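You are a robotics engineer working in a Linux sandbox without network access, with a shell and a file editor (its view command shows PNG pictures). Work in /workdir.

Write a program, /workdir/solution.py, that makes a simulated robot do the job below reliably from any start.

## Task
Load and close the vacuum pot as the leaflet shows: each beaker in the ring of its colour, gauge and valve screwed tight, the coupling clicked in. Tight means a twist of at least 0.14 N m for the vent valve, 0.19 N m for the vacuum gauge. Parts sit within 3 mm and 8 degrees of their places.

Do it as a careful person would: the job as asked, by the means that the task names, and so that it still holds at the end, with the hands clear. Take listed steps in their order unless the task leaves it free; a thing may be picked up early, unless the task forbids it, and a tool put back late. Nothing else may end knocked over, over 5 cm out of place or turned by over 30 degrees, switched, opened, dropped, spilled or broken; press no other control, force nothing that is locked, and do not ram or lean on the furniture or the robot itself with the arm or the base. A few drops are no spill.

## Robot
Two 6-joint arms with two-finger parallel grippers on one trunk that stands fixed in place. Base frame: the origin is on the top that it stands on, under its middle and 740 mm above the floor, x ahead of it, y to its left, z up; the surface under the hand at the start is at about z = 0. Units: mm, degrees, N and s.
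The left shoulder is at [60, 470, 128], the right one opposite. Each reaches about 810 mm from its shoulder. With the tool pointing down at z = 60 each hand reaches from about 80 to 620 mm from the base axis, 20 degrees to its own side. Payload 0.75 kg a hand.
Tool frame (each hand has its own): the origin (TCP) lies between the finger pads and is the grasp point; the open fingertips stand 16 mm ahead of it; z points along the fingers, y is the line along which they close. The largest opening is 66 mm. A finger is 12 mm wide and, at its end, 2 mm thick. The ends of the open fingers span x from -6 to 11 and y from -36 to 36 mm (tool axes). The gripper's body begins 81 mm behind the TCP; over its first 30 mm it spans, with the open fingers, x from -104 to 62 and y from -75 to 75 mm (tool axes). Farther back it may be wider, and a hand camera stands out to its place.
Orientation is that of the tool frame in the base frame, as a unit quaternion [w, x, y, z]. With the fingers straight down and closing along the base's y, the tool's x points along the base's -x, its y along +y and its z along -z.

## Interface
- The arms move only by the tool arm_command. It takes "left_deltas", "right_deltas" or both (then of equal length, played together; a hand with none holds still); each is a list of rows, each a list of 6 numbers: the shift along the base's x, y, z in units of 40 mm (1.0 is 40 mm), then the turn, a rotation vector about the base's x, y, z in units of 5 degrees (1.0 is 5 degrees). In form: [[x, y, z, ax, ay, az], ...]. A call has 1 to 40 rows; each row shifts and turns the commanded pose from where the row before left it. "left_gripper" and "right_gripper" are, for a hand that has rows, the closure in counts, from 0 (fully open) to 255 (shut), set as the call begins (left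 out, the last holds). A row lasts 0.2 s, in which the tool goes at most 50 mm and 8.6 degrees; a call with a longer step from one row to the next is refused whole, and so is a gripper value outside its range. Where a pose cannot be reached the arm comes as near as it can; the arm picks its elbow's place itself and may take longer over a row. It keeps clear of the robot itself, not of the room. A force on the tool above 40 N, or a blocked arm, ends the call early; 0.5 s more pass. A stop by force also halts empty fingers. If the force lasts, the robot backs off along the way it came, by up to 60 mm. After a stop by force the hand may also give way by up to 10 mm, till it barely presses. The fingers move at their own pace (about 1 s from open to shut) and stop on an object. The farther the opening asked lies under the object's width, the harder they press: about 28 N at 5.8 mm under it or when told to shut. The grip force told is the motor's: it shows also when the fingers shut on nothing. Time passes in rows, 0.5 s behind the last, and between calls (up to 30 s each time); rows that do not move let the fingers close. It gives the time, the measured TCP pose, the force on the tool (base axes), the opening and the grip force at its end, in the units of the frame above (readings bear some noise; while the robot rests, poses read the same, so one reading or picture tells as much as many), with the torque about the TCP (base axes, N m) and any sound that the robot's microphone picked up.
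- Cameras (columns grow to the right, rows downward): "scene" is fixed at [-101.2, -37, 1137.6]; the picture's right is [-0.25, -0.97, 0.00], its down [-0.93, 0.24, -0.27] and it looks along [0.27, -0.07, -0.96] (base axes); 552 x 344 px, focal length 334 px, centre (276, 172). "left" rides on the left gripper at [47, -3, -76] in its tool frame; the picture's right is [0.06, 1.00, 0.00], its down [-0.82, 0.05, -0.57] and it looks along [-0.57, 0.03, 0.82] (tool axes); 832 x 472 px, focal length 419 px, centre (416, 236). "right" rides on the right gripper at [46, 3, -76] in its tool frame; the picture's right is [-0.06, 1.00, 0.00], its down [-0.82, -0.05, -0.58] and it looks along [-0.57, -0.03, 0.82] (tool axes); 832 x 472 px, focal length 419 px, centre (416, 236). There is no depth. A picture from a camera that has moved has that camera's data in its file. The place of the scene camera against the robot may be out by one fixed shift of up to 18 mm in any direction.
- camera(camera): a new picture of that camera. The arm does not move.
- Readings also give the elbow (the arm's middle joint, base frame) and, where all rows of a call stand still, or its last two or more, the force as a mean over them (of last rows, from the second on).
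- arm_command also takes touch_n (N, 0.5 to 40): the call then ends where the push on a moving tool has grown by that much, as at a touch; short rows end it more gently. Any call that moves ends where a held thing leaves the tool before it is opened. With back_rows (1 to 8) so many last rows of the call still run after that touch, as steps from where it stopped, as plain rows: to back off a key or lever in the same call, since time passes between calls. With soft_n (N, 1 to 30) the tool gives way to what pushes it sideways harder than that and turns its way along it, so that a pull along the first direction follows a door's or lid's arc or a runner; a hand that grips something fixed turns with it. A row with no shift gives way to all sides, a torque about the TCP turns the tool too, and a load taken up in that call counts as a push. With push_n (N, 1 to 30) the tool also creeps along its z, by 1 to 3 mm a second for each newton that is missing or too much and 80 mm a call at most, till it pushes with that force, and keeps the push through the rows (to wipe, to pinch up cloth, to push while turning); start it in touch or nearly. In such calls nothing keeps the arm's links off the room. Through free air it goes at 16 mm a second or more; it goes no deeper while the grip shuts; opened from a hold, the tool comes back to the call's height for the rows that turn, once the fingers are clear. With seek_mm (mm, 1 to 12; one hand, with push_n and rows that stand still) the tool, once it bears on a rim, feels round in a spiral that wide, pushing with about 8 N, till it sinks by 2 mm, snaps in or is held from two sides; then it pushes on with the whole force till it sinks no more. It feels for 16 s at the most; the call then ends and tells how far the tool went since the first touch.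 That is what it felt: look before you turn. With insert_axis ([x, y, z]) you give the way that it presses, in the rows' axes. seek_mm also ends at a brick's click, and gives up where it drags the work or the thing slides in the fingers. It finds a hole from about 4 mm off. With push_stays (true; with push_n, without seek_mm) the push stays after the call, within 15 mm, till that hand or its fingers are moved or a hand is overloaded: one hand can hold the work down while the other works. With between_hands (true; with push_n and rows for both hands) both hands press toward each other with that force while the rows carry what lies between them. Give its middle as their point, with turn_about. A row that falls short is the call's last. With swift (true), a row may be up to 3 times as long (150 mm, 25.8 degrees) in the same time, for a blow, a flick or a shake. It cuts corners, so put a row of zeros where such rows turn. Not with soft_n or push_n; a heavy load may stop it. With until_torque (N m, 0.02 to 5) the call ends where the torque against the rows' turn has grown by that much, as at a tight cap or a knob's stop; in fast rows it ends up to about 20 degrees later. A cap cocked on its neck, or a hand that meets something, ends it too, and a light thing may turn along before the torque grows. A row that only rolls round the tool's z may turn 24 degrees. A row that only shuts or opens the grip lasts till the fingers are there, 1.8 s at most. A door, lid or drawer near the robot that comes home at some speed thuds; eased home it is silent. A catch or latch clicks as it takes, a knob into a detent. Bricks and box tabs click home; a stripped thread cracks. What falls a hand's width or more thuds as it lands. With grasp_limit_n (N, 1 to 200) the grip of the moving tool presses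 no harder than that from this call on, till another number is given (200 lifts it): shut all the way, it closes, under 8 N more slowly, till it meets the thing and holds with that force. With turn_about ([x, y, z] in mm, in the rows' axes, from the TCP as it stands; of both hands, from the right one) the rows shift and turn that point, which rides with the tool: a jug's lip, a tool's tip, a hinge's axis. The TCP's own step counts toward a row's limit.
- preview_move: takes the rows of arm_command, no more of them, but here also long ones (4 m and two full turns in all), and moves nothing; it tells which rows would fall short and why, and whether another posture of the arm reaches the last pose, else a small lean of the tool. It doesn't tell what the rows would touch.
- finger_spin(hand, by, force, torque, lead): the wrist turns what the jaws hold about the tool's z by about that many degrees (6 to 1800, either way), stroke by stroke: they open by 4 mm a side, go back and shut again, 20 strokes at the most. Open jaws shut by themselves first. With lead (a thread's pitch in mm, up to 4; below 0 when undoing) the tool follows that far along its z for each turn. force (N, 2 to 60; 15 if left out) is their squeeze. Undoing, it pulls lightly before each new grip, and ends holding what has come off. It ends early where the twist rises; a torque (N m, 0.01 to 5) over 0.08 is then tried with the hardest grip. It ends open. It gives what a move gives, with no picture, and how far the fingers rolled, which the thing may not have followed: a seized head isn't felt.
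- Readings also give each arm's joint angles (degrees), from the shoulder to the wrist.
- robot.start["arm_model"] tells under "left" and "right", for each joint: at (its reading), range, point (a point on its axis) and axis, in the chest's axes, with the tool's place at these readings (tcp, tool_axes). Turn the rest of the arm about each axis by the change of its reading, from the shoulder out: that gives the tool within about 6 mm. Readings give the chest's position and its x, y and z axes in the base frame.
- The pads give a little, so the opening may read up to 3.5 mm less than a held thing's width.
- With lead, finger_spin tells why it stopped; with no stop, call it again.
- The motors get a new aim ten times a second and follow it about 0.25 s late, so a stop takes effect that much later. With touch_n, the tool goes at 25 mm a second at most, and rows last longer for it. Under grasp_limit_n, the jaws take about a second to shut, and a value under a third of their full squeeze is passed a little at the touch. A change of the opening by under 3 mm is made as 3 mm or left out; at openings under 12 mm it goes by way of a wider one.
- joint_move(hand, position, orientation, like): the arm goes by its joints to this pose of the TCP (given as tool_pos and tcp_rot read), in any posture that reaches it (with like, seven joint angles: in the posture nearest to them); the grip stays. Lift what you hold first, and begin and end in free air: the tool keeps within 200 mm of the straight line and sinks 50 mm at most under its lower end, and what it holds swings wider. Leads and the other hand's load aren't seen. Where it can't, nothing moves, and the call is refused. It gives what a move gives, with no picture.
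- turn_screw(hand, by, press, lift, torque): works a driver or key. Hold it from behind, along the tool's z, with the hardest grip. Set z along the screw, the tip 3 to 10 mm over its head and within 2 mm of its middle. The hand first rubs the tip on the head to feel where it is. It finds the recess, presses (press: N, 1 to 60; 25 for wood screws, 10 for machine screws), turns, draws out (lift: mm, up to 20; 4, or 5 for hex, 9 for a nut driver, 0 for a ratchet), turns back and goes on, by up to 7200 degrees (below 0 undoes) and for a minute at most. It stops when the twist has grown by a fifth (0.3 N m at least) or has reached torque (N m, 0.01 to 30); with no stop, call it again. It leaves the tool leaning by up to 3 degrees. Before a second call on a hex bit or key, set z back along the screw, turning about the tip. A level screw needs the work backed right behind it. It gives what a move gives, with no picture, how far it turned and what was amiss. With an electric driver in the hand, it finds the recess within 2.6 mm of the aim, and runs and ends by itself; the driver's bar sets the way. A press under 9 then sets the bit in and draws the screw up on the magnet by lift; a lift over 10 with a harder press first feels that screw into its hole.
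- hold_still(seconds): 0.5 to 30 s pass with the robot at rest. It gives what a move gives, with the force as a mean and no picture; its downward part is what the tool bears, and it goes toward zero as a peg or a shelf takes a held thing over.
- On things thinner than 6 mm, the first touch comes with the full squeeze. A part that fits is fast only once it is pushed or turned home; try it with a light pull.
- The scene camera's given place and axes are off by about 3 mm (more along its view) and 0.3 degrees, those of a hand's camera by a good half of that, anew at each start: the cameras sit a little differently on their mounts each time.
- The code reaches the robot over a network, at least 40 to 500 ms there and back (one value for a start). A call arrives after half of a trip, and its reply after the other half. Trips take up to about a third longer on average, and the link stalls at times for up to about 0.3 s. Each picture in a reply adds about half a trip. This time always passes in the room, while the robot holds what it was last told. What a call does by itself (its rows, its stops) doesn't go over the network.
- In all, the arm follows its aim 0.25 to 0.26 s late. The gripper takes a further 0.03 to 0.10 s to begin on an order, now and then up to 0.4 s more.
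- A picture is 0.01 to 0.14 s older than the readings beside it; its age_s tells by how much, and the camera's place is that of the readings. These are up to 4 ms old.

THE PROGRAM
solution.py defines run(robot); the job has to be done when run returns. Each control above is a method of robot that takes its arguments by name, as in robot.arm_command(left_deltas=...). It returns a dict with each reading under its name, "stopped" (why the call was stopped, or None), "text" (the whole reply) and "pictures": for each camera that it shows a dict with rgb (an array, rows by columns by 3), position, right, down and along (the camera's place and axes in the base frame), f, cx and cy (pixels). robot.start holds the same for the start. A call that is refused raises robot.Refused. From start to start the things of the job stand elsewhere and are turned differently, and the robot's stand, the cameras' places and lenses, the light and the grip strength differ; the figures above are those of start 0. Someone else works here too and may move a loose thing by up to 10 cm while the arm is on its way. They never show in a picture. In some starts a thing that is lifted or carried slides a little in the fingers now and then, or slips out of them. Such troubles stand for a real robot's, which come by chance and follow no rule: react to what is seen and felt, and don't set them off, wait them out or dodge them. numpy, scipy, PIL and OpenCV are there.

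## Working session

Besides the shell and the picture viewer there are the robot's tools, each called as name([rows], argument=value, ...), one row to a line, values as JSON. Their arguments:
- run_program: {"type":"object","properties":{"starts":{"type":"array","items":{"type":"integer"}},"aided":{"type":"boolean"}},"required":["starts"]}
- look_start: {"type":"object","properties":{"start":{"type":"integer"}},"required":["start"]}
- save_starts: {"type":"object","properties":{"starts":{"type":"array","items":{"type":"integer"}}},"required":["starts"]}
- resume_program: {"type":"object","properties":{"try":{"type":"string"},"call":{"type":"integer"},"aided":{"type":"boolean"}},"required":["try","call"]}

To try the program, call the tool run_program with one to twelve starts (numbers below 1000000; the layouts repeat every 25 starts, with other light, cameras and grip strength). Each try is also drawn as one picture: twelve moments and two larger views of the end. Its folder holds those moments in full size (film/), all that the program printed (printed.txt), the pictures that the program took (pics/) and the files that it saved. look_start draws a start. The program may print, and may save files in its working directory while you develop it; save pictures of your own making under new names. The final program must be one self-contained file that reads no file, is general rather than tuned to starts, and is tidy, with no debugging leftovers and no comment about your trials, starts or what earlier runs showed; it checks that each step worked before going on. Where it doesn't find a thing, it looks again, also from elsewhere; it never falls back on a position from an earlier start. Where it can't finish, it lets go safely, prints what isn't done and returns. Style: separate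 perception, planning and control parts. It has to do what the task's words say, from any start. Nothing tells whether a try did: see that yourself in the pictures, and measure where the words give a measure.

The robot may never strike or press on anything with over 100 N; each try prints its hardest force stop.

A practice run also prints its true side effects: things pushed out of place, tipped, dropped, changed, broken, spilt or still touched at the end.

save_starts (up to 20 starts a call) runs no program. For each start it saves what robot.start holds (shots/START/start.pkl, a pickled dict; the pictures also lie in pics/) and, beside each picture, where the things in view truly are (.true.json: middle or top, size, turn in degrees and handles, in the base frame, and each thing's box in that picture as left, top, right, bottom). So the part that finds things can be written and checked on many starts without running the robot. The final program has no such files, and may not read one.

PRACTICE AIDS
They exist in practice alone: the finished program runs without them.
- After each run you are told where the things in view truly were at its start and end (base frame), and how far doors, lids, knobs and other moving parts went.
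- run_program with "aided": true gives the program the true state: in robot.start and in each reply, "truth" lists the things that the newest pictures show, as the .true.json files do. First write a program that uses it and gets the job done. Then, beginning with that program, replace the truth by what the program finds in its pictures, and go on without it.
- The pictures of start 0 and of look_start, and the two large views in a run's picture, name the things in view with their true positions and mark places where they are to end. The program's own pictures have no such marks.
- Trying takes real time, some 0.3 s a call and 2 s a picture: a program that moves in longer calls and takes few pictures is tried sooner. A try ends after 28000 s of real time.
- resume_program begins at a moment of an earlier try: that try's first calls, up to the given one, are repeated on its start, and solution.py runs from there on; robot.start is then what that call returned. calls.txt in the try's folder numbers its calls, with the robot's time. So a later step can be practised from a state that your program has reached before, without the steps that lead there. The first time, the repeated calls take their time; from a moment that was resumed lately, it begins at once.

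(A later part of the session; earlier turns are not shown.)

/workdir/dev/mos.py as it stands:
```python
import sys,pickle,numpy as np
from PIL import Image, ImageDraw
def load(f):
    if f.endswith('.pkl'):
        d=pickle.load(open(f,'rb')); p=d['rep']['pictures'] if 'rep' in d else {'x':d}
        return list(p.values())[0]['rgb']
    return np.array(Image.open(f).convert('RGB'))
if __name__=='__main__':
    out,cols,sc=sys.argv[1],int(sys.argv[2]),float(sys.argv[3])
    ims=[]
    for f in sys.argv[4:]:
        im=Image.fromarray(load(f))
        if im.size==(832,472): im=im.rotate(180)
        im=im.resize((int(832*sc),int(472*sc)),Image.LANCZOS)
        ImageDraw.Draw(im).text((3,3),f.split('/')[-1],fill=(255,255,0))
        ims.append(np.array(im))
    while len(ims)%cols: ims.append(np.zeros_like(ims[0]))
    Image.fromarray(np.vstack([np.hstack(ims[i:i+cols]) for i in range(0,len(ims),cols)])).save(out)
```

View /workdir/pics/v.png

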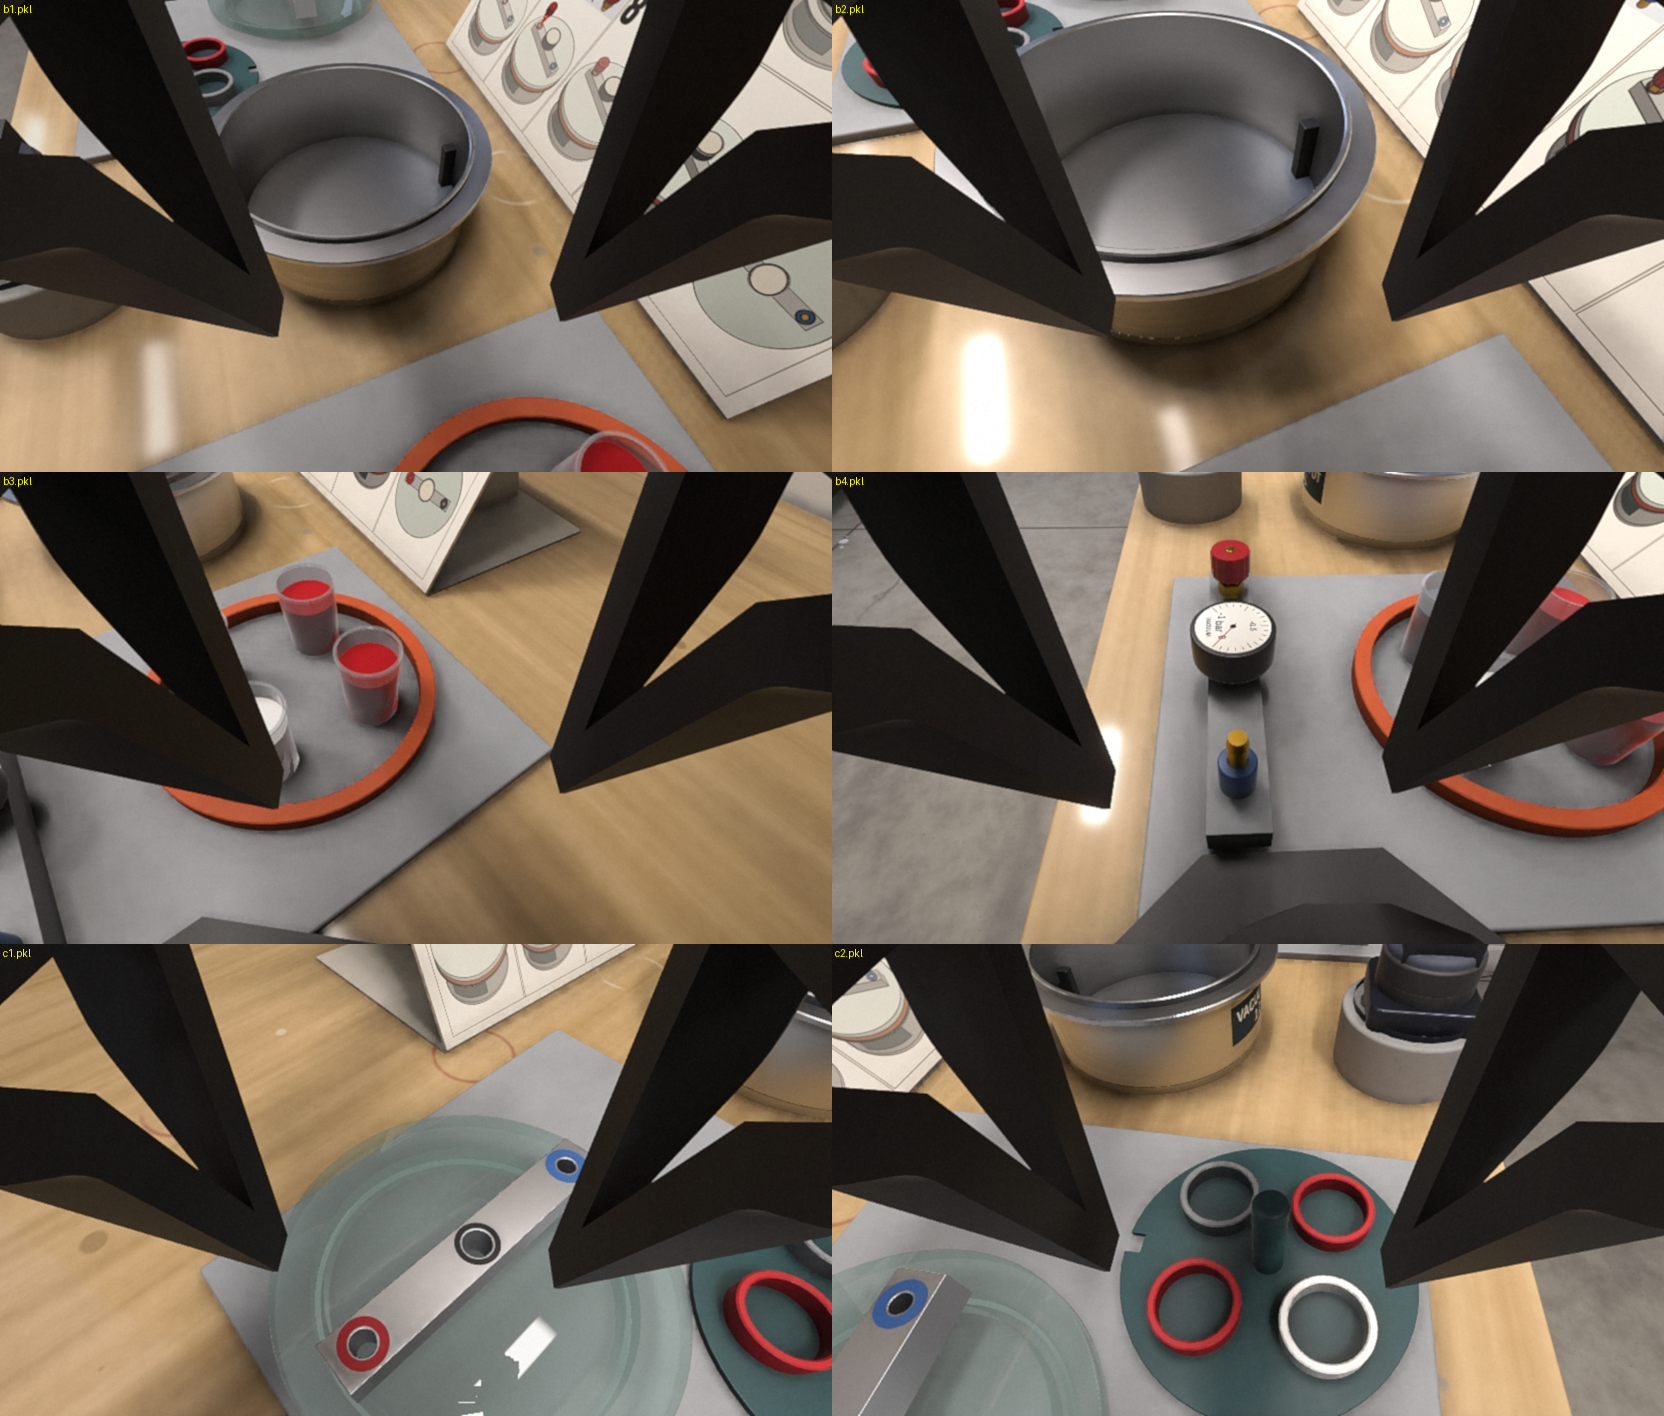

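```bash
cd /workdir
cat > dev/kin.py <<'EOF'
import numpy as np, pickle
from scipy.spatial.transform import Rotation as Rot
for s in [0,1,5,12]:
  d=pickle.load(open(f'shots/{s}/start.pkl','rb'))
  for side in ['left','right']:
    m=d['arm_model'][side]
    at=np.array(m['at']); P=np.array(m['point']); A=np.array(m['axis']); tcp=np.array(m['tcp']); T=np.array(m['tool_axes']).T
    for j in range(7):
        if j==2: continue
        R=Rot.from_rotvec(-np.radians(at[j])*A[j]/np.linalg.norm(A[j])).as_matrix()
        for k in range(j+1,7):
            P[k]=P[j]+R@(P[k]-P[j]); A[k]=R@A[k]
        tcp=P[j]+R@(tcp-P[j]); T=R@T
    print(s,side,np.round(P,1).tolist(),np.round(A,3).tolist(),np.round(tcp,1),np.round(T,3).tolist())
EOF
python3 dev/kin.py
```

```text
0 left [[60.0, 470.0, -48.0], [60.0, 470.0, 0.0], [60.0, 470.0, 0.0], [119.5, 470.0, 300.0], [119.5, 470.0, 500.1], [119.5, 470.0, 600.1], [119.6, 470.0, 704.9]] [[0.0, 0.0, -1.0], [0.0, 1.0, 0.0], [0.0, 0.0, 0.0], [0.0, 1.0, -0.0], [-0.0, 0.0, -1.0], [0.0, 1.0, 0.0], [-0.0, 0.0, -1.0]] [119.5 469.9 799.8] [[1.0, 0.001, -0.001], [-0.001, 1.0, -0.0], [0.001, -0.0, 1.0]]
0 right [[60.0, -470.0, -48.0], [60.0, -470.0, -0.0], [60.0, -470.0, -0.0], [119.5, -470.0, 300.0], [119.4, -470.0, 500.1], [119.4, -470.0, 600.0], [119.3, -470.0, 704.8]] [[0.0, 0.0, 1.0], [0.0, 1.0, 0.0], [0.0, 0.0, 0.0], [0.0, 1.0, -0.0], [-0.0, -0.0, 1.0], [0.0, 1.0, 0.0], [-0.0, -0.0, 1.0]] [ 119.3 -470.   799.8] [[1.0, -0.001, -0.001], [0.001, 1.0, -0.0], [0.001, -0.0, 1.0]]
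1 left [[60.0, 470.0, -48.0], [60.0, 470.0, -0.0], [60.0, 470.0, -0.0], [119.5, 470.0, 300.0], [119.5, 470.0, 500.0], [119.5, 470.0, 600.1], [119.5, 470.0, 704.8]] [[0.0, 0.0, -1.0], [0.0, 1.0, 0.0], [0.0, 0.0, 0.0], [0.0, 1.0, 0.0], [0.0, -0.0, -1.0], [0.0, 1.0, -0.0], [0.0, -0.0, -1.0]] [119.4 470.  799.8] [[1.0, 0.001, -0.001], [-0.001, 1.0, 0.0], [0.001, -0.0, 1.0]]
1 right [[60.0, -470.0, -48.0], [60.0, -470.0, 0.0], [60.0, -470.0, 0.0], [119.6, -470.0, 300.0], [119.6, -470.0, 500.0], [119.6, -470.0, 600.0], [119.6, -470.1, 704.7]] [[0.0, 0.0, 1.0], [-0.0, 1.0, 0.0], [0.0, 0.0, 0.0], [-0.0, 1.0, 0.0], [0.0, -0.0, 1.0], [-0.0, 1.0, 0.0], [0.0, -0.0, 1.0]] [ 119.6 -470.   799.7] [[1.0, -0.001, -0.001], [0.001, 1.0, -0.0], [0.001, 0.0, 1.0]]
5 left [[60.0, 470.0, -48.0], [60.0, 470.0, 0.0], [60.0, 470.0, 0.0], [119.5, 470.0, 300.1], [119.6, 470.0, 500.1], [119.5, 470.0, 600.1], [119.5, 470.0, 704.9]] [[0.0, 0.0, -1.0], [-0.0, 1.0, 0.0], [0.0, 0.0, 0.0], [-0.0, 1.0, 0.0], [0.0, 0.0, -1.0], [-0.0, 1.0, -0.0], [0.0, -0.0, -1.0]] [119.5 470.  799.9] [[1.0, 0.001, -0.001], [-0.001, 1.0, 0.0], [0.001, -0.0, 1.0]]
5 right [[60.0, -470.0, -48.0], [60.0, -470.0, 0.0], [60.0, -470.0, 0.0], [119.5, -470.0, 300.0], [119.5, -470.0, 500.1], [119.5, -470.0, 600.0], [119.4, -470.0, 704.8]] [[0.0, 0.0, 1.0], [0.0, 1.0, 0.0], [0.0, 0.0, 0.0], [0.0, 1.0, 0.0], [0.0, 0.0, 1.0], [0.0, 1.0, -0.0], [-0.0, 0.0, 1.0]] [ 119.3 -470.   799.8] [[1.0, -0.001, -0.001], [0.001, 1.0, 0.0], [0.001, -0.0, 1.0]]
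12 left [[60.0, 470.0, -48.0], [60.0, 470.0, 0.0], [60.0, 470.0, 0.0], [119.5, 470.0, 300.0], [119.5, 470.0, 500.0], [119.5, 470.0, 600.0], [119.5, 470.0, 704.8]] [[0.0, 0.0, -1.0], [0.0, 1.0, 0.0], [0.0, 0.0, 0.0], [0.0, 1.0, 0.0], [0.0, -0.0, -1.0], [0.0, 1.0, -0.0], [0.0, 0.0, -1.0]] [119.4 469.9 799.8] [[1.0, 0.001, -0.001], [-0.001, 1.0, -0.0], [0.001, 0.0, 1.0]]
12 right [[60.0, -470.0, -48.0], [60.0, -470.0, 0.0], [60.0, -470.0, 0.0], [119.5, -470.0, 300.0], [119.5, -470.0, 500.0], [119.5, -470.0, 600.0], [119.4, -470.0, 704.7]] [[0.0, 0.0, 1.0], [0.0, 1.0, 0.0], [0.0, 0.0, 0.0], [0.0, 1.0, -0.0], [-0.0, 0.0, 1.0], [0.0, 1.0, -0.0], [0.0, 0.0, 1.0]] [ 119.4 -470.   799.7] [[1.0, -0.001, -0.001], [0.001, 1.0, 0.0], [0.001, -0.0, 1.0]]
```

```bash
cd /workdir; cat > dev/base.py <<'EOF'
import numpy as np, pickle, json
from scipy.spatial.transform import Rotation as Rot
np.set_printoptions(suppress=True,linewidth=200)
def q2R(q): return Rot.from_quat([q[1],q[2],q[3],q[0]]).as_matrix()
def R2q(R):
    q=Rot.from_matrix(R).as_quat(); return [float(q[3]),float(q[0]),float(q[1]),float(q[2])]
def rv(v): return Rot.from_rotvec(np.radians(np.asarray(v,float))).as_matrix()
def lg(R): return np.degrees(Rot.from_matrix(R).as_rotvec())
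DOWN=np.diag([-1.,1.,-1.])
def down(yaw=0,pitch=0,roll=0):
    return rv([0,0,yaw])@rv([0,-pitch,0])@rv([roll,0,0])@DOWN
SG={'left':-1,'right':1}
def Rz(a): c,s=np.cos(np.radians(a)),np.sin(np.radians(a)); return np.array([[c,-s,0],[s,c,0],[0,0,1]])
def Ry(a): c,s=np.cos(np.radians(a)),np.sin(np.radians(a)); return np.array([[c,0,s],[0,1,0],[-s,0,c]])
def fk(side,q,frames=False):
    g=SG[side]; p=np.array([60,-470*g,128.]); R=Rz(g*q[0]); F=[(p,np.array([0,0,g]))]
    F.append((p,R[:,1])); R=R@Ry(q[1]); p=p+R@[59.5,0,300]
    F.append((p,R[:,1])); R=R@Ry(q[2]); p=p+R@[0,0,300]
    F.append((p,g*R[:,2])); R=R@Rz(g*q[3]); F.append((p,R[:,1])); R=R@Ry(q[4]); F.append((p,g*R[:,2])); R=R@Rz(g*q[5]); p=p+R@[0,0,199.8]
    return (p,R,F) if frames else (p,R)
def ik(side,p,R):
    g=SG[side]; w=np.asarray(p)-199.8*R[:,2]-[60,-470*g,128.]
    az=np.degrees(np.arctan2(w[1],w[0])); r=np.hypot(w[0],w[1]); a=np.hypot(59.5,300); b=300.; o=np.degrees(np.arctan2(59.5,300))
    c=(r*r+w[2]**2-a*a-b*b)/(2*a*b); e=np.arccos(np.clip(c,-1,1))
    s=np.degrees(np.arctan2(r,w[2])-np.arctan2(b*np.sin(e),a+b*np.cos(e)))
    q1=s-o; q2=np.degrees(e)+o
    M=(Rz(az)@Ry(q1+q2)).T@R
    q4=np.degrees(np.arccos(np.clip(M[2,2],-1,1))); q3=np.degrees(np.arctan2(M[1,2],M[0,2])); q5=np.degrees(np.arctan2(M[2,1],-M[2,0]))
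    return np.array([g*az,q1,q2,g*q3,q4,g*q5])
def j6(rep,side):
    j=rep[side+'_joint angles']; return np.array(j[:2]+j[3:])
class Rec:
    def __init__(s,robot):
        s.r=robot; s.log=[('start',{},robot.start)]; s.start=robot.start; s.Refused=robot.Refused
    def __getattr__(s,n):
        def f(**k):
            rep=getattr(s.r,n)(**k); s.log.append((n,k,rep)); return rep
        return f
    def note(s,**k): s.log.append(('note',k,{}))
    def save(s): pickle.dump(s.log,open('log.pkl','wb'))
class Arm:
    def __init__(s,robot,side):
        s.r=robot; s.side=side; s.take(robot.start); s.cp=s.p.copy(); s.cR=s.R.copy(); s.verbose=True
    def take(s,rep):
        s.rep=rep
        s.p=np.array(rep[s.side+'_tool_pos'],float); s.R=q2R(rep[s.side+'_tcp_rot'])
        s.f=np.array(rep[s.side+'_ft_force']); s.w=rep[s.side+'_gripper_width']
        s.j=j6(rep,s.side)
    def rows(s,p,R,step=40,astep=7):
        d=np.asarray(p,float)-s.cp; a=lg(R@s.cR.T)
        n=max(1,int(np.ceil(max(np.linalg.norm(d)/step,np.linalg.norm(a)/astep))))
        return [[float(x) for x in list(d/n/40)+list(a/n/5)]]*n
    def go(s,p,R=None,step=40,astep=7,grip=None,still=0,**kw):
        if R is None: R=s.cR
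        rows=s.rows(p,R,step,astep)+[[0]*6]*still
        while rows:
            a={s.side+'_deltas':rows[:40]}; rows=rows[40:]
            if grip is not None: a[s.side+'_gripper']=grip
            rep=s.r.arm_command(**a,**kw); s.take(rep)
            if rep['stopped']: break
        s.cp=np.array(p,float); s.cR=R
        s.r.note(side=s.side,cp=s.cp,cR=s.cR)
        if s.verbose: print(s.side,'go',np.round(p,1),'err',np.round(s.p-p,1),np.round(lg(s.R@R.T),1),'dq',np.round(ik(s.side,s.p,s.R)-ik(s.side,p,R),2),'f',s.f,'w',s.w,'t',rep['clock'],rep['stopped'] or '')
        return rep
    def shot(s,cam=None):
        return s.r.camera(camera=cam or s.side)
EOF
cat > dev/e2.py <<'EOF'
def viewpose(rng,side,T,dist):
    g=SG[side]
    for _ in range(1000):
        az=np.degrees(np.arctan2(T[1]+470*g,T[0]-60))
        yaw=az+rng.uniform(-100,100); pitch=rng.choice([0,0,rng.uniform(-25,10)]); roll=rng.choice([0,0,rng.uniform(-8,8)])
        R=down(yaw,pitch,roll)
        a=np.radians(rng.uniform(17,28)); d=rng.uniform(*dist)
        cam=np.array(T)-R@np.array([-np.sin(a),0,np.cos(a)])*d
        p=cam-R@[47,0,-76]
        q=ik(side,p,R)
        if p[2]<105 or np.hypot(p[0]-60,p[1]+470*g)<130 or q[4]>120 or q[2]<25 or q[2]>160 or p[0]>310: continue
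        body=[p+R@[x,y,-85] for x in(-104,62) for y in (-75,75)]
        if min(np.hypot(b[0],b[1]) for b in body+[p])<90: continue
        return p,R
def run(robot):
    robot=Rec(robot); rng=np.random.default_rng(1)
    tr={t['name']:t['centre'] for t in robot.start['truth']}
    L=Arm(robot,'left'); R=Arm(robot,'right')
    try:
      for A,ts in ((R,[('sealing ring',14,(200,300),10),('vacuum gauge',50,(150,230),7),('vacuum pot',60,(170,300),12)]),(L,[('acrylic lid',50,(150,260),9),('beaker carrier',20,(170,260),9),('vacuum pot',60,(170,300),10)])):
        for name,z,dist,n in ts:
            T=list(tr[name][:2])+[z]
            for i in range(n):
                p,Q=viewpose(rng,A.side,T,dist)
                if i==0: A.go([A.cp[0],A.cp[1],max(A.cp[2],200)]); A.go([p[0],p[1],200],Q)
                A.go(p,Q,still=1); robot.note(target=name); A.shot()
        # friction tests
        g=SG[A.side]; Q=down(g*75); p=np.array([190,-20,150.]); A.go(p,Q)
        print(robot.preview_move(**{A.side+'_deltas':[[0,0,0,0,0,0],[0,0,0.1,0,0,0]]}))
        for ax in range(3):
            for st in [2]*8+[-2]*12+[2]*4:
                p=p.copy(); p[ax]+=st; A.go(p,Q)
        for _ in range(3): A.go(p,Q,still=5)
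        A.go([200,-300*g,220],down(g*50))
    finally: robot.save()
EOF
cat dev/base.py dev/e2.py > solution.py
```

```text
(no output)
```

run_program(starts=[12], aided=true)

```text
start 12: the program ran to its end; ended at 372 s after 282 calls; force stops 0; side effects: none; picture: runs/005_start12/film.png
truly, at the start (base frame, mm): vacuum pot middle [180.0, -20.0, 37.0], turned -90.0 degrees; beaker carrier middle [72.0, 187.0, 37.0], turned -90.0 degrees; red resin beaker middle [236.0, -311.0, 34.0], turned -90.0 degrees; red resin beaker middle [236.0, -239.0, 34.0], turned -90.0 degrees; grey resin beaker middle [164.0, -239.0, 34.0], turned -90.0 degrees; white resin beaker middle [164.0, -311.0, 34.0], turned -90.0 degrees; sealing ring middle [200.0, -275.0, 14.0], turned -90.0 degrees; acrylic lid middle [210.0, 305.0, 30.0], turned -90.0 degrees; vacuum gauge middle [35.0, -265.0, 36.0], turned -90.0 degrees; vent valve middle [35.0, -190.0, 36.0], turned -90.0 degrees; hose coupling middle [35.0, -340.0, 37.0], turned -90.0 degrees; beaker board middle [150.0, -275.0, 13.0], turned -90.0 degrees; vacuum lid board middle [150.0, 255.0, 4.0], turned -90.0 degrees
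truly, at the end (base frame, mm): vacuum pot middle [180.0, -20.0, 37.0], turned -90.0 degrees; beaker carrier middle [72.0, 187.0, 37.0], turned -90.0 degrees; red resin beaker middle [236.0, -311.0, 34.0], turned -90.0 degrees; red resin beaker middle [236.0, -239.0, 34.0], turned -90.0 degrees; grey resin beaker middle [164.0, -239.0, 34.0], turned -90.0 degrees; white resin beaker middle [164.0, -311.0, 34.0], turned -90.0 degrees; sealing ring middle [200.0, -275.0, 14.0], turned -90.0 degrees; acrylic lid middle [210.0, 305.0, 30.0], turned -90.0 degrees; vacuum gauge middle [35.0, -265.0, 36.0], turned -90.0 degrees; vent valve middle [35.0, -190.0, 36.0], turned -90.0 degrees; hose coupling middle [35.0, -340.0, 37.0], turned -90.0 degrees; vacuum lid board middle [150.0, 255.0, 4.0], turned -90.0 degrees; beaker board middle [150.0, -275.0, 13.0], turned -90.0 degrees; vacuum pot leaflet middle [430.0, -40.0, 133.0], turned -89.0 degrees
 dq [-0.05  1.97 -1.8   0.21  0.68 -0.5 ] f [  4.  -14.9   5. ] w 66.0 t 350.7 
left go [190. -20. 158.] err [ 0.9 -4.5 -8.9] [ 0.9  0.4 -0.5] dq [-0.04  2.09 -1.85  0.19  0.77 -0.5 ] f [  3.6 -14.    4.9] w 66.0 t 351.7 
left go [190. -20. 156.] err [ 0.8 -4.2 -9.3] [ 0.9  0.4 -0.5] dq [-0.04  2.01 -1.64  0.19  0.64 -0.5 ] f [  2.9 -13.3   3.9] w 66.0 t 352.6 
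left go [190. -20. 154.] err [  0.6  -3.9 -10.2] [ 1.1  0.5 -0.4] dq [-0.02  2.07 -1.57  0.17  0.67 -0.39] f [  3.5 -14.1   4.7] w 66.0 t 353.6 
left go [190. -20. 152.] err [  0.7  -3.8 -10. ] [ 1.1  0.5 -0.4] dq [-0.03  2.06 -1.58  0.17  0.7  -0.4 ] f [  3.9 -13.9   3.7] w 66.0 t 354.6 
left go [190. -20. 150.] err [  0.8  -3.6 -10.8] [ 1.1  0.5 -0.4] dq [-0.05  2.02 -1.37  0.17  0.52 -0.42] f [  4.9 -15.    3.4] w 66.0 t 355.5 
left go [190. -20. 148.] err [ 0.9 -4.1 -8.9] [ 0.9  0.4 -0.4] dq [-0.06  2.   -1.7   0.19  0.71 -0.43] f [  2.9 -12.2   3.6] w 66.0 t 356.5 
left go [190. -20. 146.] err [  0.9  -3.3 -10.4] [ 1.   0.5 -0.5] dq [-0.1   1.9  -1.24  0.26  0.44 -0.57] f [  3.4 -14.7   3.4] w 66.0 t 357.4 
left go [190. -20. 144.] err [ 1.1 -3.7 -8.7] [ 0.9  0.4 -0.4] dq [-0.09  1.92 -1.6   0.19  0.69 -0.46] f [  2.7 -12.7   4.3] w 66.0 t 358.4 
left go [190. -20. 142.] err [ 0.9 -3.6 -9.1] [ 0.9  0.4 -0.4] dq [-0.07  1.89 -1.48  0.19  0.59 -0.44] f [  3.1 -14.9   3.9] w 66.0 t 359.4 
left go [190. -20. 144.] err [  0.8  -3.5 -11.1] [ 0.9  0.4 -0.4] dq [-0.06  1.88 -1.07  0.19  0.2  -0.44] f [ 1.5 -5.5 -1.1] w 66.0 t 360.4 
left go [190. -20. 146.] err [  0.4  -2.7 -12.6] [ 1.1  0.5 -0.4] dq [-0.03  1.81 -0.66  0.17  0.02 -0.41] f [-1.5  7.5 -5.2] w 66.0 t 361.3 
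left go [190. -20. 148.] err [  0.3  -2.2 -14.1] [ 1.3  0.6 -0.5] dq [-0.05  1.9  -0.53  0.22  0.05 -0.52] f [-1.3  5.8 -6.2] w 66.0 t 362.2 
left go [190. -20. 150.] err [  0.6  -2.4 -13.2] [ 1.2  0.5 -0.5] dq [-0.05  1.87 -0.65  0.15  0.11 -0.52] f [-1.6  6.8 -5.9] w 66.0 t 363.2 
left go [190. -20. 150.] err [  0.4  -2.8 -12.3] [ 1.1  0.5 -0.4] dq [-0.03  1.81 -0.72  0.17  0.08 -0.4 ] f [-0.6  4.9 -5. ] w 66.0 t 365.1 
left go [190. -20. 150.] err [  0.6  -2.8 -11.7] [ 1.1  0.5 -0.4] dq [-0.05  1.82 -0.85  0.17  0.2  -0.42] f [ 0.3  0.8 -3. ] w 66.0 t 367.1 
left go [190. -20. 150.] err [  0.7  -2.9 -11.3] [ 1.1  0.5 -0.4] dq [-0.06  1.84 -0.97  0.17  0.3  -0.43] f [ 0.5 -0.1 -2.7] w 66.0 t 369.1 
left go [200 300 220] err [ 3.3 -6.4  2.6] [-0.1  0.2 -0.3] dq [ 0.25  1.4  -1.54  0.15  0.2  -0.06] f [ 4.8 -7.7  2.4] w 66.0 t 371.6
```

```bash
cd /workdir/runs/005_start12; grep -n "right go" printed.txt | sed -n '30,125p' | cut -d: -f2- | sed 's/right go//; s/w 66.0//' | cut -c1-130; grep -v " go " printed.txt | cut -c1-900
```

```text
 [190.4 -78.5 256.3] err [-1.   4.1 -9.9] [-1.2  1.2 -0.1] dq [-0.04  1.64 -0.39  0.75  0.3   0.21] f [ 4.9 16.1  6.5]  t 95.5 
 [243.1 -21.2 210.6] err [-3.4 -1.2 -0.9] [-0.9  1.3  0.2] dq [-0.06  0.58 -0.74  0.92  1.49 -0.1 ] f [ -7.9 -17.6  -8.8]  t 99.0 
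 [214.2 -41.9 166.8] err [  1.2   0.  -12.6] [-2.   1.8  0.2] dq [-0.57  2.14 -0.84  0.97  1.19 -0.81] f [ 6.7 16.8  3.8]  t 101.1
 [131.  -11.5 214. ] err [-0.8 -2.5 -0.4] [-0.7 -1.   0. ] dq [ 0.51 -0.21  0.41 -1.07  0.31  0.38] f [ -1.5 -14.8  -8. ]  t 107.0
 [175.4 -20.5 161.5] err [-3.  -2.5  3.6] [-0.2 -0.9 -0.1] dq [ 0.66 -0.86  0.59 -0.92  0.07  0.79] f [0.9 2.9 5.9]  t 108.9 
 [183.9 -21.1 266.9] err [-0.6 -2.2 -0.3] [-1.  -0.9  0.1] dq [ 0.44 -0.01 -0.16 -1.15  0.7   0.21] f [ -8.2 -16.   -9.8]  t 111.0
 [190. -20. 150.] err [  0.9  -0.8 -12.2] [-1.6  1.1 -0.5] dq [-0.4   1.53 -0.06  0.63  0.34  0.05] f [ 6.  17.9  2.7]  t 114.9 
 [192. -20. 150.] err [ -1.1  -0.8 -12.3] [-1.4  0.9 -0.2] dq [-0.1   1.29  0.35  0.49  0.    0.04] f [ 4.9 16.5  2.2]  t 116.1 
 [194. -20. 150.] err [ -2.9  -1.  -12.2] [-1.4  0.9 -0.1] dq [ 0.1   1.13  0.57  0.48 -0.07  0.16] f [ 5.  16.5  2. ]  t 117.1 
 [196. -20. 150.] err [ -2.5  -1.2 -12.3] [-1.5  1.  -0.1] dq [0.02 1.19 0.5  0.54 0.04 0.07] f [ 1.   5.5 -0.5]  t 118.0 
 [198. -20. 150.] err [ -4.2  -1.3 -12.2] [-1.3  1.  -0.1] dq [ 0.2   0.94  0.87  0.57 -0.24  0.25] f [2.1 9.5 0.2]  t 119.0 
 [200. -20. 150.] err [ -3.5  -2.4 -12.1] [-1.3  1.  -0.1] dq [ 0.09  0.76  1.14  0.56 -0.32  0.13] f [ 0.4  1.9 -2.8]  t 120.0 
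 [202. -20. 150.] err [ -4.3  -2.7 -11.6] [-1.3  1.   0. ] dq [ 0.17  0.63  1.24  0.55 -0.3   0.06] f [-1.3  0.5 -4. ]  t 120.9 
 [204. -20. 150.] err [ -4.2  -2.2 -10.5] [-1.1  0.9 -0.1] dq [ 0.19  0.52  1.2   0.51 -0.4   0.25] f [-2.8 -5.8 -5.9]  t 121.9 
 [206. -20. 150.] err [-3.4 -2.5 -9.6] [-1.   0.8 -0.1] dq [ 0.12  0.42  1.2   0.44 -0.38  0.18] f [-3.4 -8.5 -5.5]  t 123.0 
 [204. -20. 150.] err [-1.3 -2.5 -9.3] [-0.9  0.8 -0.1] dq [-0.14  0.43  1.12  0.47 -0.47 -0.08] f [2.3 5.9 0.4]  t 123.9 
 [202. -20. 150.] err [ 0.1 -2.3 -9.2] [-0.9  0.8 -0.1] dq [-0.29  0.55  0.9   0.47 -0.38 -0.23] f [ 2.2  4.2 -0.5]  t 124.8 
 [200. -20. 150.] err [-0.1 -1.6 -9.1] [-0.9  0.8  0. ] dq [-0.25  0.68  0.68  0.47 -0.29 -0.35] f [ 1.4  2.1 -1.9]  t 125.8 
 [198. -20. 150.] err [-0.2 -1.1 -8.8] [-0.9  0.8  0. ] dq [-0.22  0.77  0.49  0.48 -0.18 -0.32] f [ 3.2 10.3  1.3]  t 126.8 
 [196. -20. 150.] err [ 0.6 -0.8 -9. ] [-0.9  0.8  0. ] dq [-0.3   0.88  0.35  0.48 -0.16 -0.4 ] f [ 3.6 11.6  1.8]  t 127.8 
 [194. -20. 150.] err [-0.3 -1.1 -9.9] [-1.2  0.8 -0.1] dq [-0.19  1.02  0.3   0.43  0.06 -0.12] f [ 4.8 14.3  3.2]  t 128.7 
 [192. -20. 150.] err [  0.5  -1.8 -11.4] [-1.3  0.9 -0.1] dq [-0.34  1.04  0.57  0.5  -0.13 -0.28] f [ 5.9 15.8  2.5]  t 129.7 
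 [190. -20. 150.] err [  0.4  -1.3 -11.2] [-1.3  0.9 -0.1] dq [-0.31  1.12  0.39  0.51 -0.04 -0.26] f [ 4.  13.6  2.7]  t 130.6 
 [188. -20. 150.] err [  0.3  -1.7 -12.3] [-1.5  0.9 -0.1] dq [-0.26  1.24  0.43  0.4   0.03 -0.2 ] f [ 5.3 17.4  3. ]  t 131.6 
 [186. -20. 150.] err [ -0.7  -1.4 -13.4] [-1.5  0.9  0. ] dq [-0.14  1.27  0.59  0.41 -0.17 -0.24] f [ 6.  15.5  1.8]  t 132.6 
 [184. -20. 150.] err [ -0.5  -0.9 -13.2] [-1.5  0.9  0. ] dq [-0.15  1.38  0.39  0.42 -0.07 -0.25] f [ 5.5 15.2  2.1]  t 133.5 
 [182. -20. 150.] err [ -0.5  -0.4 -13. ] [-1.5  0.9  0. ] dq [-0.13  1.47  0.2   0.42  0.02 -0.23] f [ 4.1 15.   1.6]  t 134.5 
 [184. -20. 150.] err [ -2.6  -0.4 -12.9] [-1.5  0.9  0. ] dq [ 0.11  1.35  0.37  0.42 -0.03  0.01] f [ 2.8 13.5  1.6]  t 135.5 
 [186. -20. 150.] err [ -4.4  -0.6 -12.8] [-1.5  0.9  0. ] dq [ 0.32  1.21  0.58  0.42 -0.09  0.22] f [ 3.7 13.6  1.8]  t 136.4 
 [188. -20. 150.] err [ -3.8  -1.6 -12.8] [-1.4  0.9 -0.1] dq [ 0.18  0.99  0.92  0.51 -0.28  0.23] f [ 1.9  8.3 -1.7]  t 137.3 
 [190. -20. 150.] err [ -3.9  -2.  -12.4] [-1.4  0.9 -0.1] dq [ 0.18  0.89  1.    0.5  -0.26  0.23] f [-0.6  0.7 -3.2]  t 138.3 
 [190. -18. 150.] err [ -3.5  -3.1 -11.3] [-1.2  0.8 -0.1] dq [ 0.11  0.47  1.44  0.46 -0.54  0.17] f [-2.6 -4.8 -6. ]  t 139.2 
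 [190. -16. 150.] err [-3.  -3.5 -8.3] [-0.7  0.7 -0.1] dq [ 0.01 -0.02  1.64  0.53 -0.72  0.06] f [-2.2 -8.3 -5.8]  t 140.2 
 [190. -14. 150.] err [-2.6 -4.  -5.6] [-0.5  0.6 -0.1] dq [-0.03 -0.36  1.66  0.48 -0.65  0.03] f [ -3.7 -10.8  -5.2]  t 141.1 
 [190. -12. 150.] err [-1.9 -4.  -1.4] [ 0.1  0.5 -0.1] dq [-0.11 -0.85  1.62  0.48 -0.7  -0.05] f [ -3.7 -14.4  -4.8]  t 142.1 
 [190. -10. 150.] err [-1.4 -3.4 -1. ] [-0.   0.4 -0.1] dq [-0.11 -0.66  1.25  0.39 -0.45 -0.04] f [ -4.  -15.9  -4.8]  t 143.0 
 [190.  -8. 150.] err [-0.9 -3.7 -0.6] [ 0.1  0.4 -0.1] dq [-0.19 -0.83  1.45  0.41 -0.64 -0.11] f [ -4.2 -17.1  -5. ]  t 144.0 
 [190.  -6. 150.] err [-1.3 -3.3 -0.6] [-0.   0.4  0. ] dq [-0.12 -0.66  1.17  0.39 -0.38 -0.2 ] f [ -3.8 -16.6  -4.6]  t 144.9 
 [190.  -4. 150.] err [-0.7 -3.1 -0.5] [0.1 0.4 0. ] dq [-0.19 -0.71  1.24  0.41 -0.55 -0.27] f [ -4.7 -16.4  -5.2]  t 145.8 
 [190.  -6. 150.] err [-0.7 -0.9 -0.4] [0.1 0.4 0. ] dq [-0.12 -0.24  0.47  0.41 -0.25 -0.2 ] f [-0.9 -0.5  2.6]  t 146.8 
 [190.  -8. 150.] err [-1.2 -0.8 -3.2] [-0.4  0.5  0. ] dq [-0.06  0.24  0.23  0.41  0.08 -0.14] f [2.4 8.8 5.8]  t 147.7 
 [190. -10. 150.] err [-1.5 -0.5 -6.3] [-0.6  0.7  0. ] dq [-0.03  0.55  0.34  0.46 -0.08 -0.12] f [ 3.5 11.4  4.1]  t 148.7 
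 [190. -12. 150.] err [ -2.4  -1.1 -10.9] [-1.4  0.8  0. ] dq [ 0.06  1.03  0.46  0.43  0.05 -0.03] f [ 4.5 15.4  3.6]  t 149.7 
 [190. -14. 150.] err [ -2.3  -0.3 -13.1] [-1.5  0.9 -0.1] dq [ 0.09  1.38  0.33  0.41 -0.01  0.15] f [ 3.6 16.9  3.5]  t 150.6 
 [190. -16. 150.] err [ -2.5  -0.4 -13.8] [-1.6  0.9 -0.1] dq [ 0.08  1.44  0.38  0.48 -0.03  0.14] f [ 3.9 18.2  2.9]  t 151.6 
 [190. -18. 150.] err [ -3.   -0.3 -13.1] [-1.6  0.9 -0.1] dq [0.14 1.41 0.3  0.48 0.08 0.2 ] f [ 4.6 18.3  2.9]  t 152.5 
 [190. -20. 150.] err [ -3.   -0.2 -12.8] [-1.5  0.9 -0.1] dq [0.17 1.36 0.33 0.41 0.01 0.24] f [ 4.7 17.5  1.5]  t 153.4 
 [190. -22. 150.] err [ -3.1   0.  -12.7] [-1.5  0.9 -0.1] dq [0.19 1.39 0.27 0.41 0.04 0.26] f [ 4.2 17.7  2.2]  t 154.4 
 [190. -24. 150.] err [ -3.1   0.1 -12.7] [-1.5  0.9 -0.1] dq [0.2  1.42 0.24 0.4  0.04 0.26] f [ 4.5 17.7  2. ]  t 155.3 
 [190. -26. 150.] err [ -3.3  -0.2 -12.7] [-1.6  0.9 -0.1] dq [0.18 1.41 0.26 0.47 0.12 0.24] f [ 4.5 17.8  3.3]  t 156.2 
 [190. -28. 150.] err [ -2.8  -0.2 -12. ] [-1.5  0.9 -0.1] dq [0.16 1.36 0.22 0.4  0.13 0.22] f [ 4.5 17.2  2.1]  t 157.2 
 [190. -26. 150.] err [ -2.8  -2.4 -11.6] [-1.5  0.9 -0.1] dq [ 0.08  0.91  0.83  0.4  -0.04  0.14] f [-0.2 -0.3 -3.9]  t 158.1 
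 [190. -24. 150.] err [ -2.6  -3.7 -10.4] [-1.2  0.8 -0.1] dq [-0.01  0.39  1.4   0.45 -0.41  0.04] f [-2.2 -6.  -5.7]  t 159.1 
 [190. -22. 150.] err [-1.9 -2.9 -6.3] [-0.7  0.6 -0.1] dq [-0.03  0.11  1.05  0.36 -0.28  0.04] f [-3.  -9.  -6.2]  t 160.0 
 [190. -20. 150.] err [-1.4 -3.5 -4.3] [-0.3  0.5 -0.1] dq [-0.1  -0.34  1.36  0.34 -0.56 -0.03] f [ -3.4 -12.6  -5.5]  t 161.0 
 [190. -20. 152.] err [-1.4 -3.4 -4.5] [-0.3  0.5 -0.1] dq [-0.1  -0.32  1.37  0.34 -0.59 -0.02] f [ -2.7 -11.6  -5.3]  t 161.9 
 [190. -20. 154.] err [-1.4 -2.7 -4.1] [-0.3  0.5 -0.1] dq [-0.11 -0.25  1.18  0.43 -0.54 -0.04] f [ -3.5 -12.   -5.8]  t 162.9 
 [190. -20. 156.] err [-1.3 -3.  -5.4] [-0.3  0.5 -0.1] dq [-0.09 -0.23  1.4   0.34 -0.71 -0.02] f [ -3.9 -11.6  -5.4]  t 163.8 
 [190. -20. 158.] err [-1.3 -3.2 -5.7] [-0.4  0.5 -0.1] dq [-0.13 -0.21  1.42  0.41 -0.66 -0.06] f [ -2.9 -11.   -6.3]  t 164.8 
 [190. -20. 160.] err [-1.3 -3.2 -5.7] [-0.6  0.6 -0.1] dq [-0.12 -0.1   1.25  0.38 -0.44 -0.04] f [ -3.4 -11.2  -5.6]  t 165.8 
 [190. -20. 162.] err [-0.9 -2.1 -4.2] [-0.3  0.5 -0.1] dq [-0.11 -0.07  0.92  0.34 -0.38 -0.02] f [ -3.  -11.5  -6.2]  t 166.7 
 [190. -20. 164.] err [-1.1 -2.6 -5.9] [-0.5  0.5 -0.1] dq [-0.09 -0.04  1.2   0.32 -0.54 -0.  ] f [ -3.1 -10.5  -6. ]  t 167.7 
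 [190. -20. 166.] err [-1.3 -2.7 -5.5] [-0.6  0.6 -0.1] dq [-0.1  -0.02  1.09  0.38 -0.35 -0.02] f [-2.7 -9.8 -5.1]  t 168.6 
 [190. -20. 164.] err [-1.3 -2.6 -3.3] [-0.6  0.6 -0.1] dq [-0.1  -0.03  0.68  0.38  0.06 -0.01] f [-1.5 -4.  -0.3]  t 169.6 
 [190. -20. 162.] err [-1.2 -2.  -1.8] [-0.4  0.5 -0.1] dq [-0.1  -0.04  0.41  0.41  0.18 -0.02] f [2.8 8.8 4.8]  t 170.5 
 [190. -20. 160.] err [-1.  -1.4 -0.5] [-0.2  0.4 -0.1] dq [-0.09 -0.11  0.28  0.36  0.14  0.  ] f [1.2 7.9 4.7]  t 171.5 
 [190. -20. 158.] err [-1.1 -2.  -1.6] [-0.3  0.5 -0.1] dq [-0.12 -0.15  0.55  0.43 -0.   -0.05] f [2.9 7.7 4.9]  t 172.5 
 [190. -20. 156.] err [-1.  -1.5  0. ] [-0.1  0.5 -0.1] dq [-0.13 -0.19  0.3   0.46  0.12 -0.05] f [1.8 6.4 5.6]  t 173.4 
 [190. -20. 154.] err [-1.4 -2.  -0.4] [-0.2  0.4 -0.1] dq [-0.06 -0.26  0.48  0.37  0.08  0.02] f [2.9 8.1 4.7]  t 174.3 
 [190. -20. 152.] err [-1.3 -1.6 -0.2] [-0.1  0.5 -0.1] dq [-0.1  -0.22  0.39  0.46  0.07 -0.03] f [2.3 6.4 4.5]  t 175.3 
 [190. -20. 150.] err [-0.9 -1.4  0.5] [ 0.1  0.4 -0.1] dq [-0.12 -0.36  0.47  0.42 -0.13 -0.05] f [1.8 5.7 5.7]  t 176.3 
 [190. -20. 148.] err [-1.2 -1.3  0.6] [ 0.1  0.4 -0.1] dq [-0.08 -0.36  0.45  0.42 -0.11 -0.01] f [0.4 4.7 4.6]  t 177.2 
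 [190. -20. 146.] err [-1.4 -1.6  0.3] [-0.   0.4 -0.1] dq [-0.06 -0.31  0.42  0.39  0.02  0.01] f [2.  5.5 4.6]  t 178.2 
 [190. -20. 144.] err [-1.2 -1.9  1.2] [ 0.1  0.4 -0.1] dq [-0.1  -0.49  0.55  0.42 -0.07 -0.04] f [2.2 5.  5.2]  t 179.1 
 [190. -20. 142.] err [-1.3 -1.6  1.8] [ 0.1  0.4 -0.1] dq [-0.08 -0.46  0.37  0.42  0.07 -0.02] f [0.5 4.2 4.8]  t 180.1 
 [190. -20. 144.] err [-1.3 -1.6 -0.5] [ 0.1  0.4 -0.1] dq [-0.08 -0.39  0.72  0.42 -0.34 -0.02] f [-1.9 -5.6 -1.1]  t 181.0 
 [190. -20. 146.] err [-1.5 -2.7 -2.6] [-0.2  0.4 -0.1] dq [-0.07 -0.34  1.03  0.37 -0.39 -0.  ] f [-3.5 -8.9 -3.6]  t 181.9 
 [190. -20. 148.] err [-1.8 -3.2 -3.9] [-0.4  0.5 -0.1] dq [-0.07 -0.24  1.13  0.41 -0.34 -0.01] f [ -4.4 -11.7  -5.8]  t 182.9 
 [190. -20. 150.] err [-1.6 -3.4 -5.1] [-0.4  0.5 -0.1] dq [-0.1  -0.25  1.37  0.41 -0.57 -0.04] f [ -3.4 -10.1  -5.6]  t 183.8 
 [190. -20. 150.] err [-1.5 -3.1 -4.7] [-0.4  0.5 -0.1] dq [-0.1  -0.19  1.21  0.41 -0.46 -0.04] f [-3.2 -9.8 -4.5]  t 185.8 
 [190. -20. 150.] err [-1.4 -3.1 -4.4] [-0.4  0.5 -0.1] dq [-0.12 -0.19  1.15  0.41 -0.4  -0.05] f [-2.7 -7.7 -4.3]  t 187.7 
 [190. -20. 150.] err [-1.3 -2.9 -4.1] [-0.4  0.5 -0.1] dq [-0.12 -0.15  1.03  0.41 -0.33 -0.05] f [-2.1 -6.3 -2.5]  t 189.7 
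 [ 200 -300  220] err [-0.9  3.1  4.1] [0.3 0.1 0.1] dq [ 0.41  0.25 -0.97  0.31  0.57  0.35] f [4.3 6.1 4.4]  t 192.0 
{'stopped': None, 'text': 'every row is in reach', 'every row is in reach': '', 'truth': [{'name': 'vacuum pot', 'centre': [180.0, -20.0, 37.0], 'size': [186.0, 186.0, 74.0], 'yaw': -90.0, 'tilt': 0, 'foot_top_z': [0.0, 74.0]}, {'name': 'beaker carrier', 'centre': [72.0, 187.0, 37.0], 'size': [151.0, 151.0, 58.0], 'yaw': -90.0, 'tilt': 0, 'foot_top_z': [8.0, 66.0]}, {'name': 'red resin beaker', 'centre': [236.0, -311.0, 34.0], 'size': [36.0, 38.0, 52.0], 'yaw': -90.0, 'tilt': 0, 'foot_top_z': [8.0, 60.0]}, {'name': 'red resin beaker', 'centre': [236.0, -239.0, 34.0], 'size': [36.0, 38.0, 52.0], 'yaw': -90.0, 'tilt': 0, 'foot_top_z': [8.0, 60.0]}, {'name': 'grey resin beaker', 'centre': [164.0, -239.0, 34.0], 'size': [36.0, 38.0, 52.0], 'yaw': -90.0, 'tilt': 0, 'foot_top_z': [8.0, 60.0]}, {'name': 'white resin beaker', 'centre': [164.0, -311.0, 34.0], 'size': [36.0, 38.0, 52.0], 'yaw': -9
{'stopped': None, 'text': 'every row is in reach', 'every row is in reach': '', 'truth': [{'name': 'vacuum pot', 'centre': [180.0, -20.0, 37.0], 'size': [186.0, 186.0, 74.0], 'yaw': -90.0, 'tilt': 0, 'foot_top_z': [0.0, 74.0]}, {'name': 'beaker carrier', 'centre': [72.0, 187.0, 37.0], 'size': [151.0, 151.0, 58.0], 'yaw': -90.0, 'tilt': 0, 'foot_top_z': [8.0, 66.0]}, {'name': 'red resin beaker', 'centre': [236.0, -311.0, 34.0], 'size': [36.0, 38.0, 52.0], 'yaw': -90.0, 'tilt': 0, 'foot_top_z': [8.0, 60.0]}, {'name': 'red resin beaker', 'centre': [236.0, -239.0, 34.0], 'size': [36.0, 38.0, 52.0], 'yaw': -90.0, 'tilt': 0, 'foot_top_z': [8.0, 60.0]}, {'name': 'grey resin beaker', 'centre': [164.0, -239.0, 34.0], 'size': [36.0, 38.0, 52.0], 'yaw': -90.0, 'tilt': 0, 'foot_top_z':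 [8.0, 60.0]}, {'name': 'white resin beaker', 'centre': [164.0, -311.0, 34.0], 'size': [36.0, 38.0, 52.0], 'yaw': -9
```

```bash
cd /workdir; cat > dev/an1.py <<'EOF'
import sys; sys.path.insert(0,'dev')
from base import *
import matplotlib; matplotlib.use('Agg'); import matplotlib.pyplot as plt
log=pickle.load(open(sys.argv[1],'rb'))
def jac(side,q):
    p,R,F=fk(side,q,True)
    return np.array([np.r_[np.cross(a,p-o)/1000,a] for o,a in F]).T
D={'left':[],'right':[]}
for i,(n,k,rep) in enumerate(log):
    if n=='note' and 'cp' in k:
        s=k['side']; rep=log[i-1][2]
        q=ik(s,rep[s+'_tool_pos'],q2R(rep[s+'_tcp_rot'])); qc=ik(s,k['cp'],k['cR'])
        tau=jac(s,q).T@np.r_[rep[s+'_ft_force'],rep[s+'_ft_torque']]
        D[s].append(np.r_[q,qc,tau,j6(rep,s)])
fig,ax=plt.subplots(4,6,figsize=(19,11))
for r,s in enumerate(D):
    d=np.array(D[s]); print(np.std(d[:,:6]-d[:,18:],0),np.mean(d[:,:6]-d[:,18:],0))
    for j in range(6):
        m=slice(-76,-1)
        ax[2*r,j].plot(d[m,6+j],'.-'); ax[2*r,j].plot(d[m,j],'.-')
        ax[2*r+1,j].plot(d[:-76,6+j]-d[:-76,j],d[:-76,12+j],'r.');ax[2*r+1,j].plot(d[m,6+j]-d[m,j],d[m,12+j],'b.'); ax[2*r+1,j].grid()
plt.tight_layout(); plt.savefig('pics/v.png',dpi=85)
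EOF
python3 dev/an1.py runs/005_start12/log.pkl
```

```text
Traceback (most recent call last):
  File "/workdir/dev/an1.py", line 3, in <module>
    import matplotlib; matplotlib.use('Agg'); import matplotlib.pyplot as plt
    ^^^^^^^^^^^^^^^^^
ModuleNotFoundError: No module named 'matplotlib'
```

```bash
cd /workdir; pip list 2>/dev/null | head -40; which gcc g++ cc; cat > dev/plot.py <<'EOF'
import numpy as np, cv2
COL=[(200,0,0),(0,0,220),(0,150,0),(0,140,200),(160,0,160),(80,80,80)]
def panel(series,w=300,h=220,title=''):
    im=np.full((h,w,3),255,np.uint8)
    xs=np.concatenate([np.asarray(s[0],float) for s in series]); ys=np.concatenate([np.asarray(s[1],float) for s in series])
    x0,x1,y0,y1=np.nanmin(xs),np.nanmax(xs),np.nanmin(ys),np.nanmax(ys); x1+=1e-9;y1+=1e-9
    P=lambda x,y:(int(40+(x-x0)/(x1-x0)*(w-48)),int(h-16-(y-y0)/(y1-y0)*(h-30)))
    for t in np.linspace(0,1,5):
        y=y0+t*(y1-y0); cv2.line(im,P(x0,y),P(x1,y),(225,225,225)); cv2.putText(im,'%.3g'%y,(0,P(x0,y)[1]+3),0,0.33,(0,0,0))
        x=x0+t*(x1-x0); cv2.line(im,P(x,y0),P(x,y1),(225,225,225)); cv2.putText(im,'%.3g'%x,(P(x,y0)[0]-18,h-3),0,0.33,(0,0,0))
    for i,s in enumerate(series):
        pts=[P(x,y) for x,y in zip(s[0],s[1]) if np.isfinite(x) and np.isfinite(y)]
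        for p in pts: cv2.circle(im,p,2,COL[i%6],-1)
        if len(s)>2 and s[2]:
            for a,b in zip(pts,pts[1:]): cv2.line(im,a,b,COL[i%6],1)
    cv2.putText(im,title,(45,10),0,0.4,(0,0,0))
    return im
def grid(rows,f='/workdir/pics/v.png'): cv2.imwrite(f,np.vstack([np.hstack(r) for r in rows]))
EOF
python3 - <<'EOF'
s=open('/workdir/dev/an1.py').read()
s=s.replace("import matplotlib; matplotlib.use('Agg'); import matplotlib.pyplot as plt","from plot import *")
s=s[:s.index('fig,ax')]+'''
rows=[]
for r,s in enumerate(D):
    d=np.array(D[s]); print(np.std(d[:,:6]-d[:,18:],0),np.mean(d[:,:6]-d[:,18:],0)); m=slice(-76,-1); t=np.arange(75)
    rows.append([panel([(t,d[m,6+j],1),(t,d[m,j],1)],w=280,title=s+str(j)) for j in range(6)])
    rows.append([panel([(d[m,6+j]-d[m,j],d[m,12+j]),(d[:-76,6+j]-d[:-76,j],d[:-76,12+j])],w=280) for j in range(6)])
grid(rows)
'''
open('/workdir/dev/an1.py','w').write(s)
EOF
python3 dev/an1.py runs/005_start12/log.pkl
```

```text
[0.03993799 0.04811691 0.0709048  0.04950063 0.07898711 0.06661468] [-0.00002544 -0.01208359  0.01201986  0.00623807 -0.04068943  0.02434342]
[0.04614463 0.047817   0.07238598 0.05336888 0.07839532 0.0603759 ] [ 0.00827377 -0.01184875 -0.00543479 -0.00138101 -0.03677109  0.04810659]which: no gcc in (/usr/local/sbin:/usr/local/bin:/usr/sbin:/usr/bin:/sbin:/bin)
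which: no g++ in (/usr/local/sbin:/usr/local/bin:/usr/sbin:/usr/bin:/sbin:/bin)
which: no cc in (/usr/local/sbin:/usr/local/bin:/usr/sbin:/usr/bin:/sbin:/bin)
```

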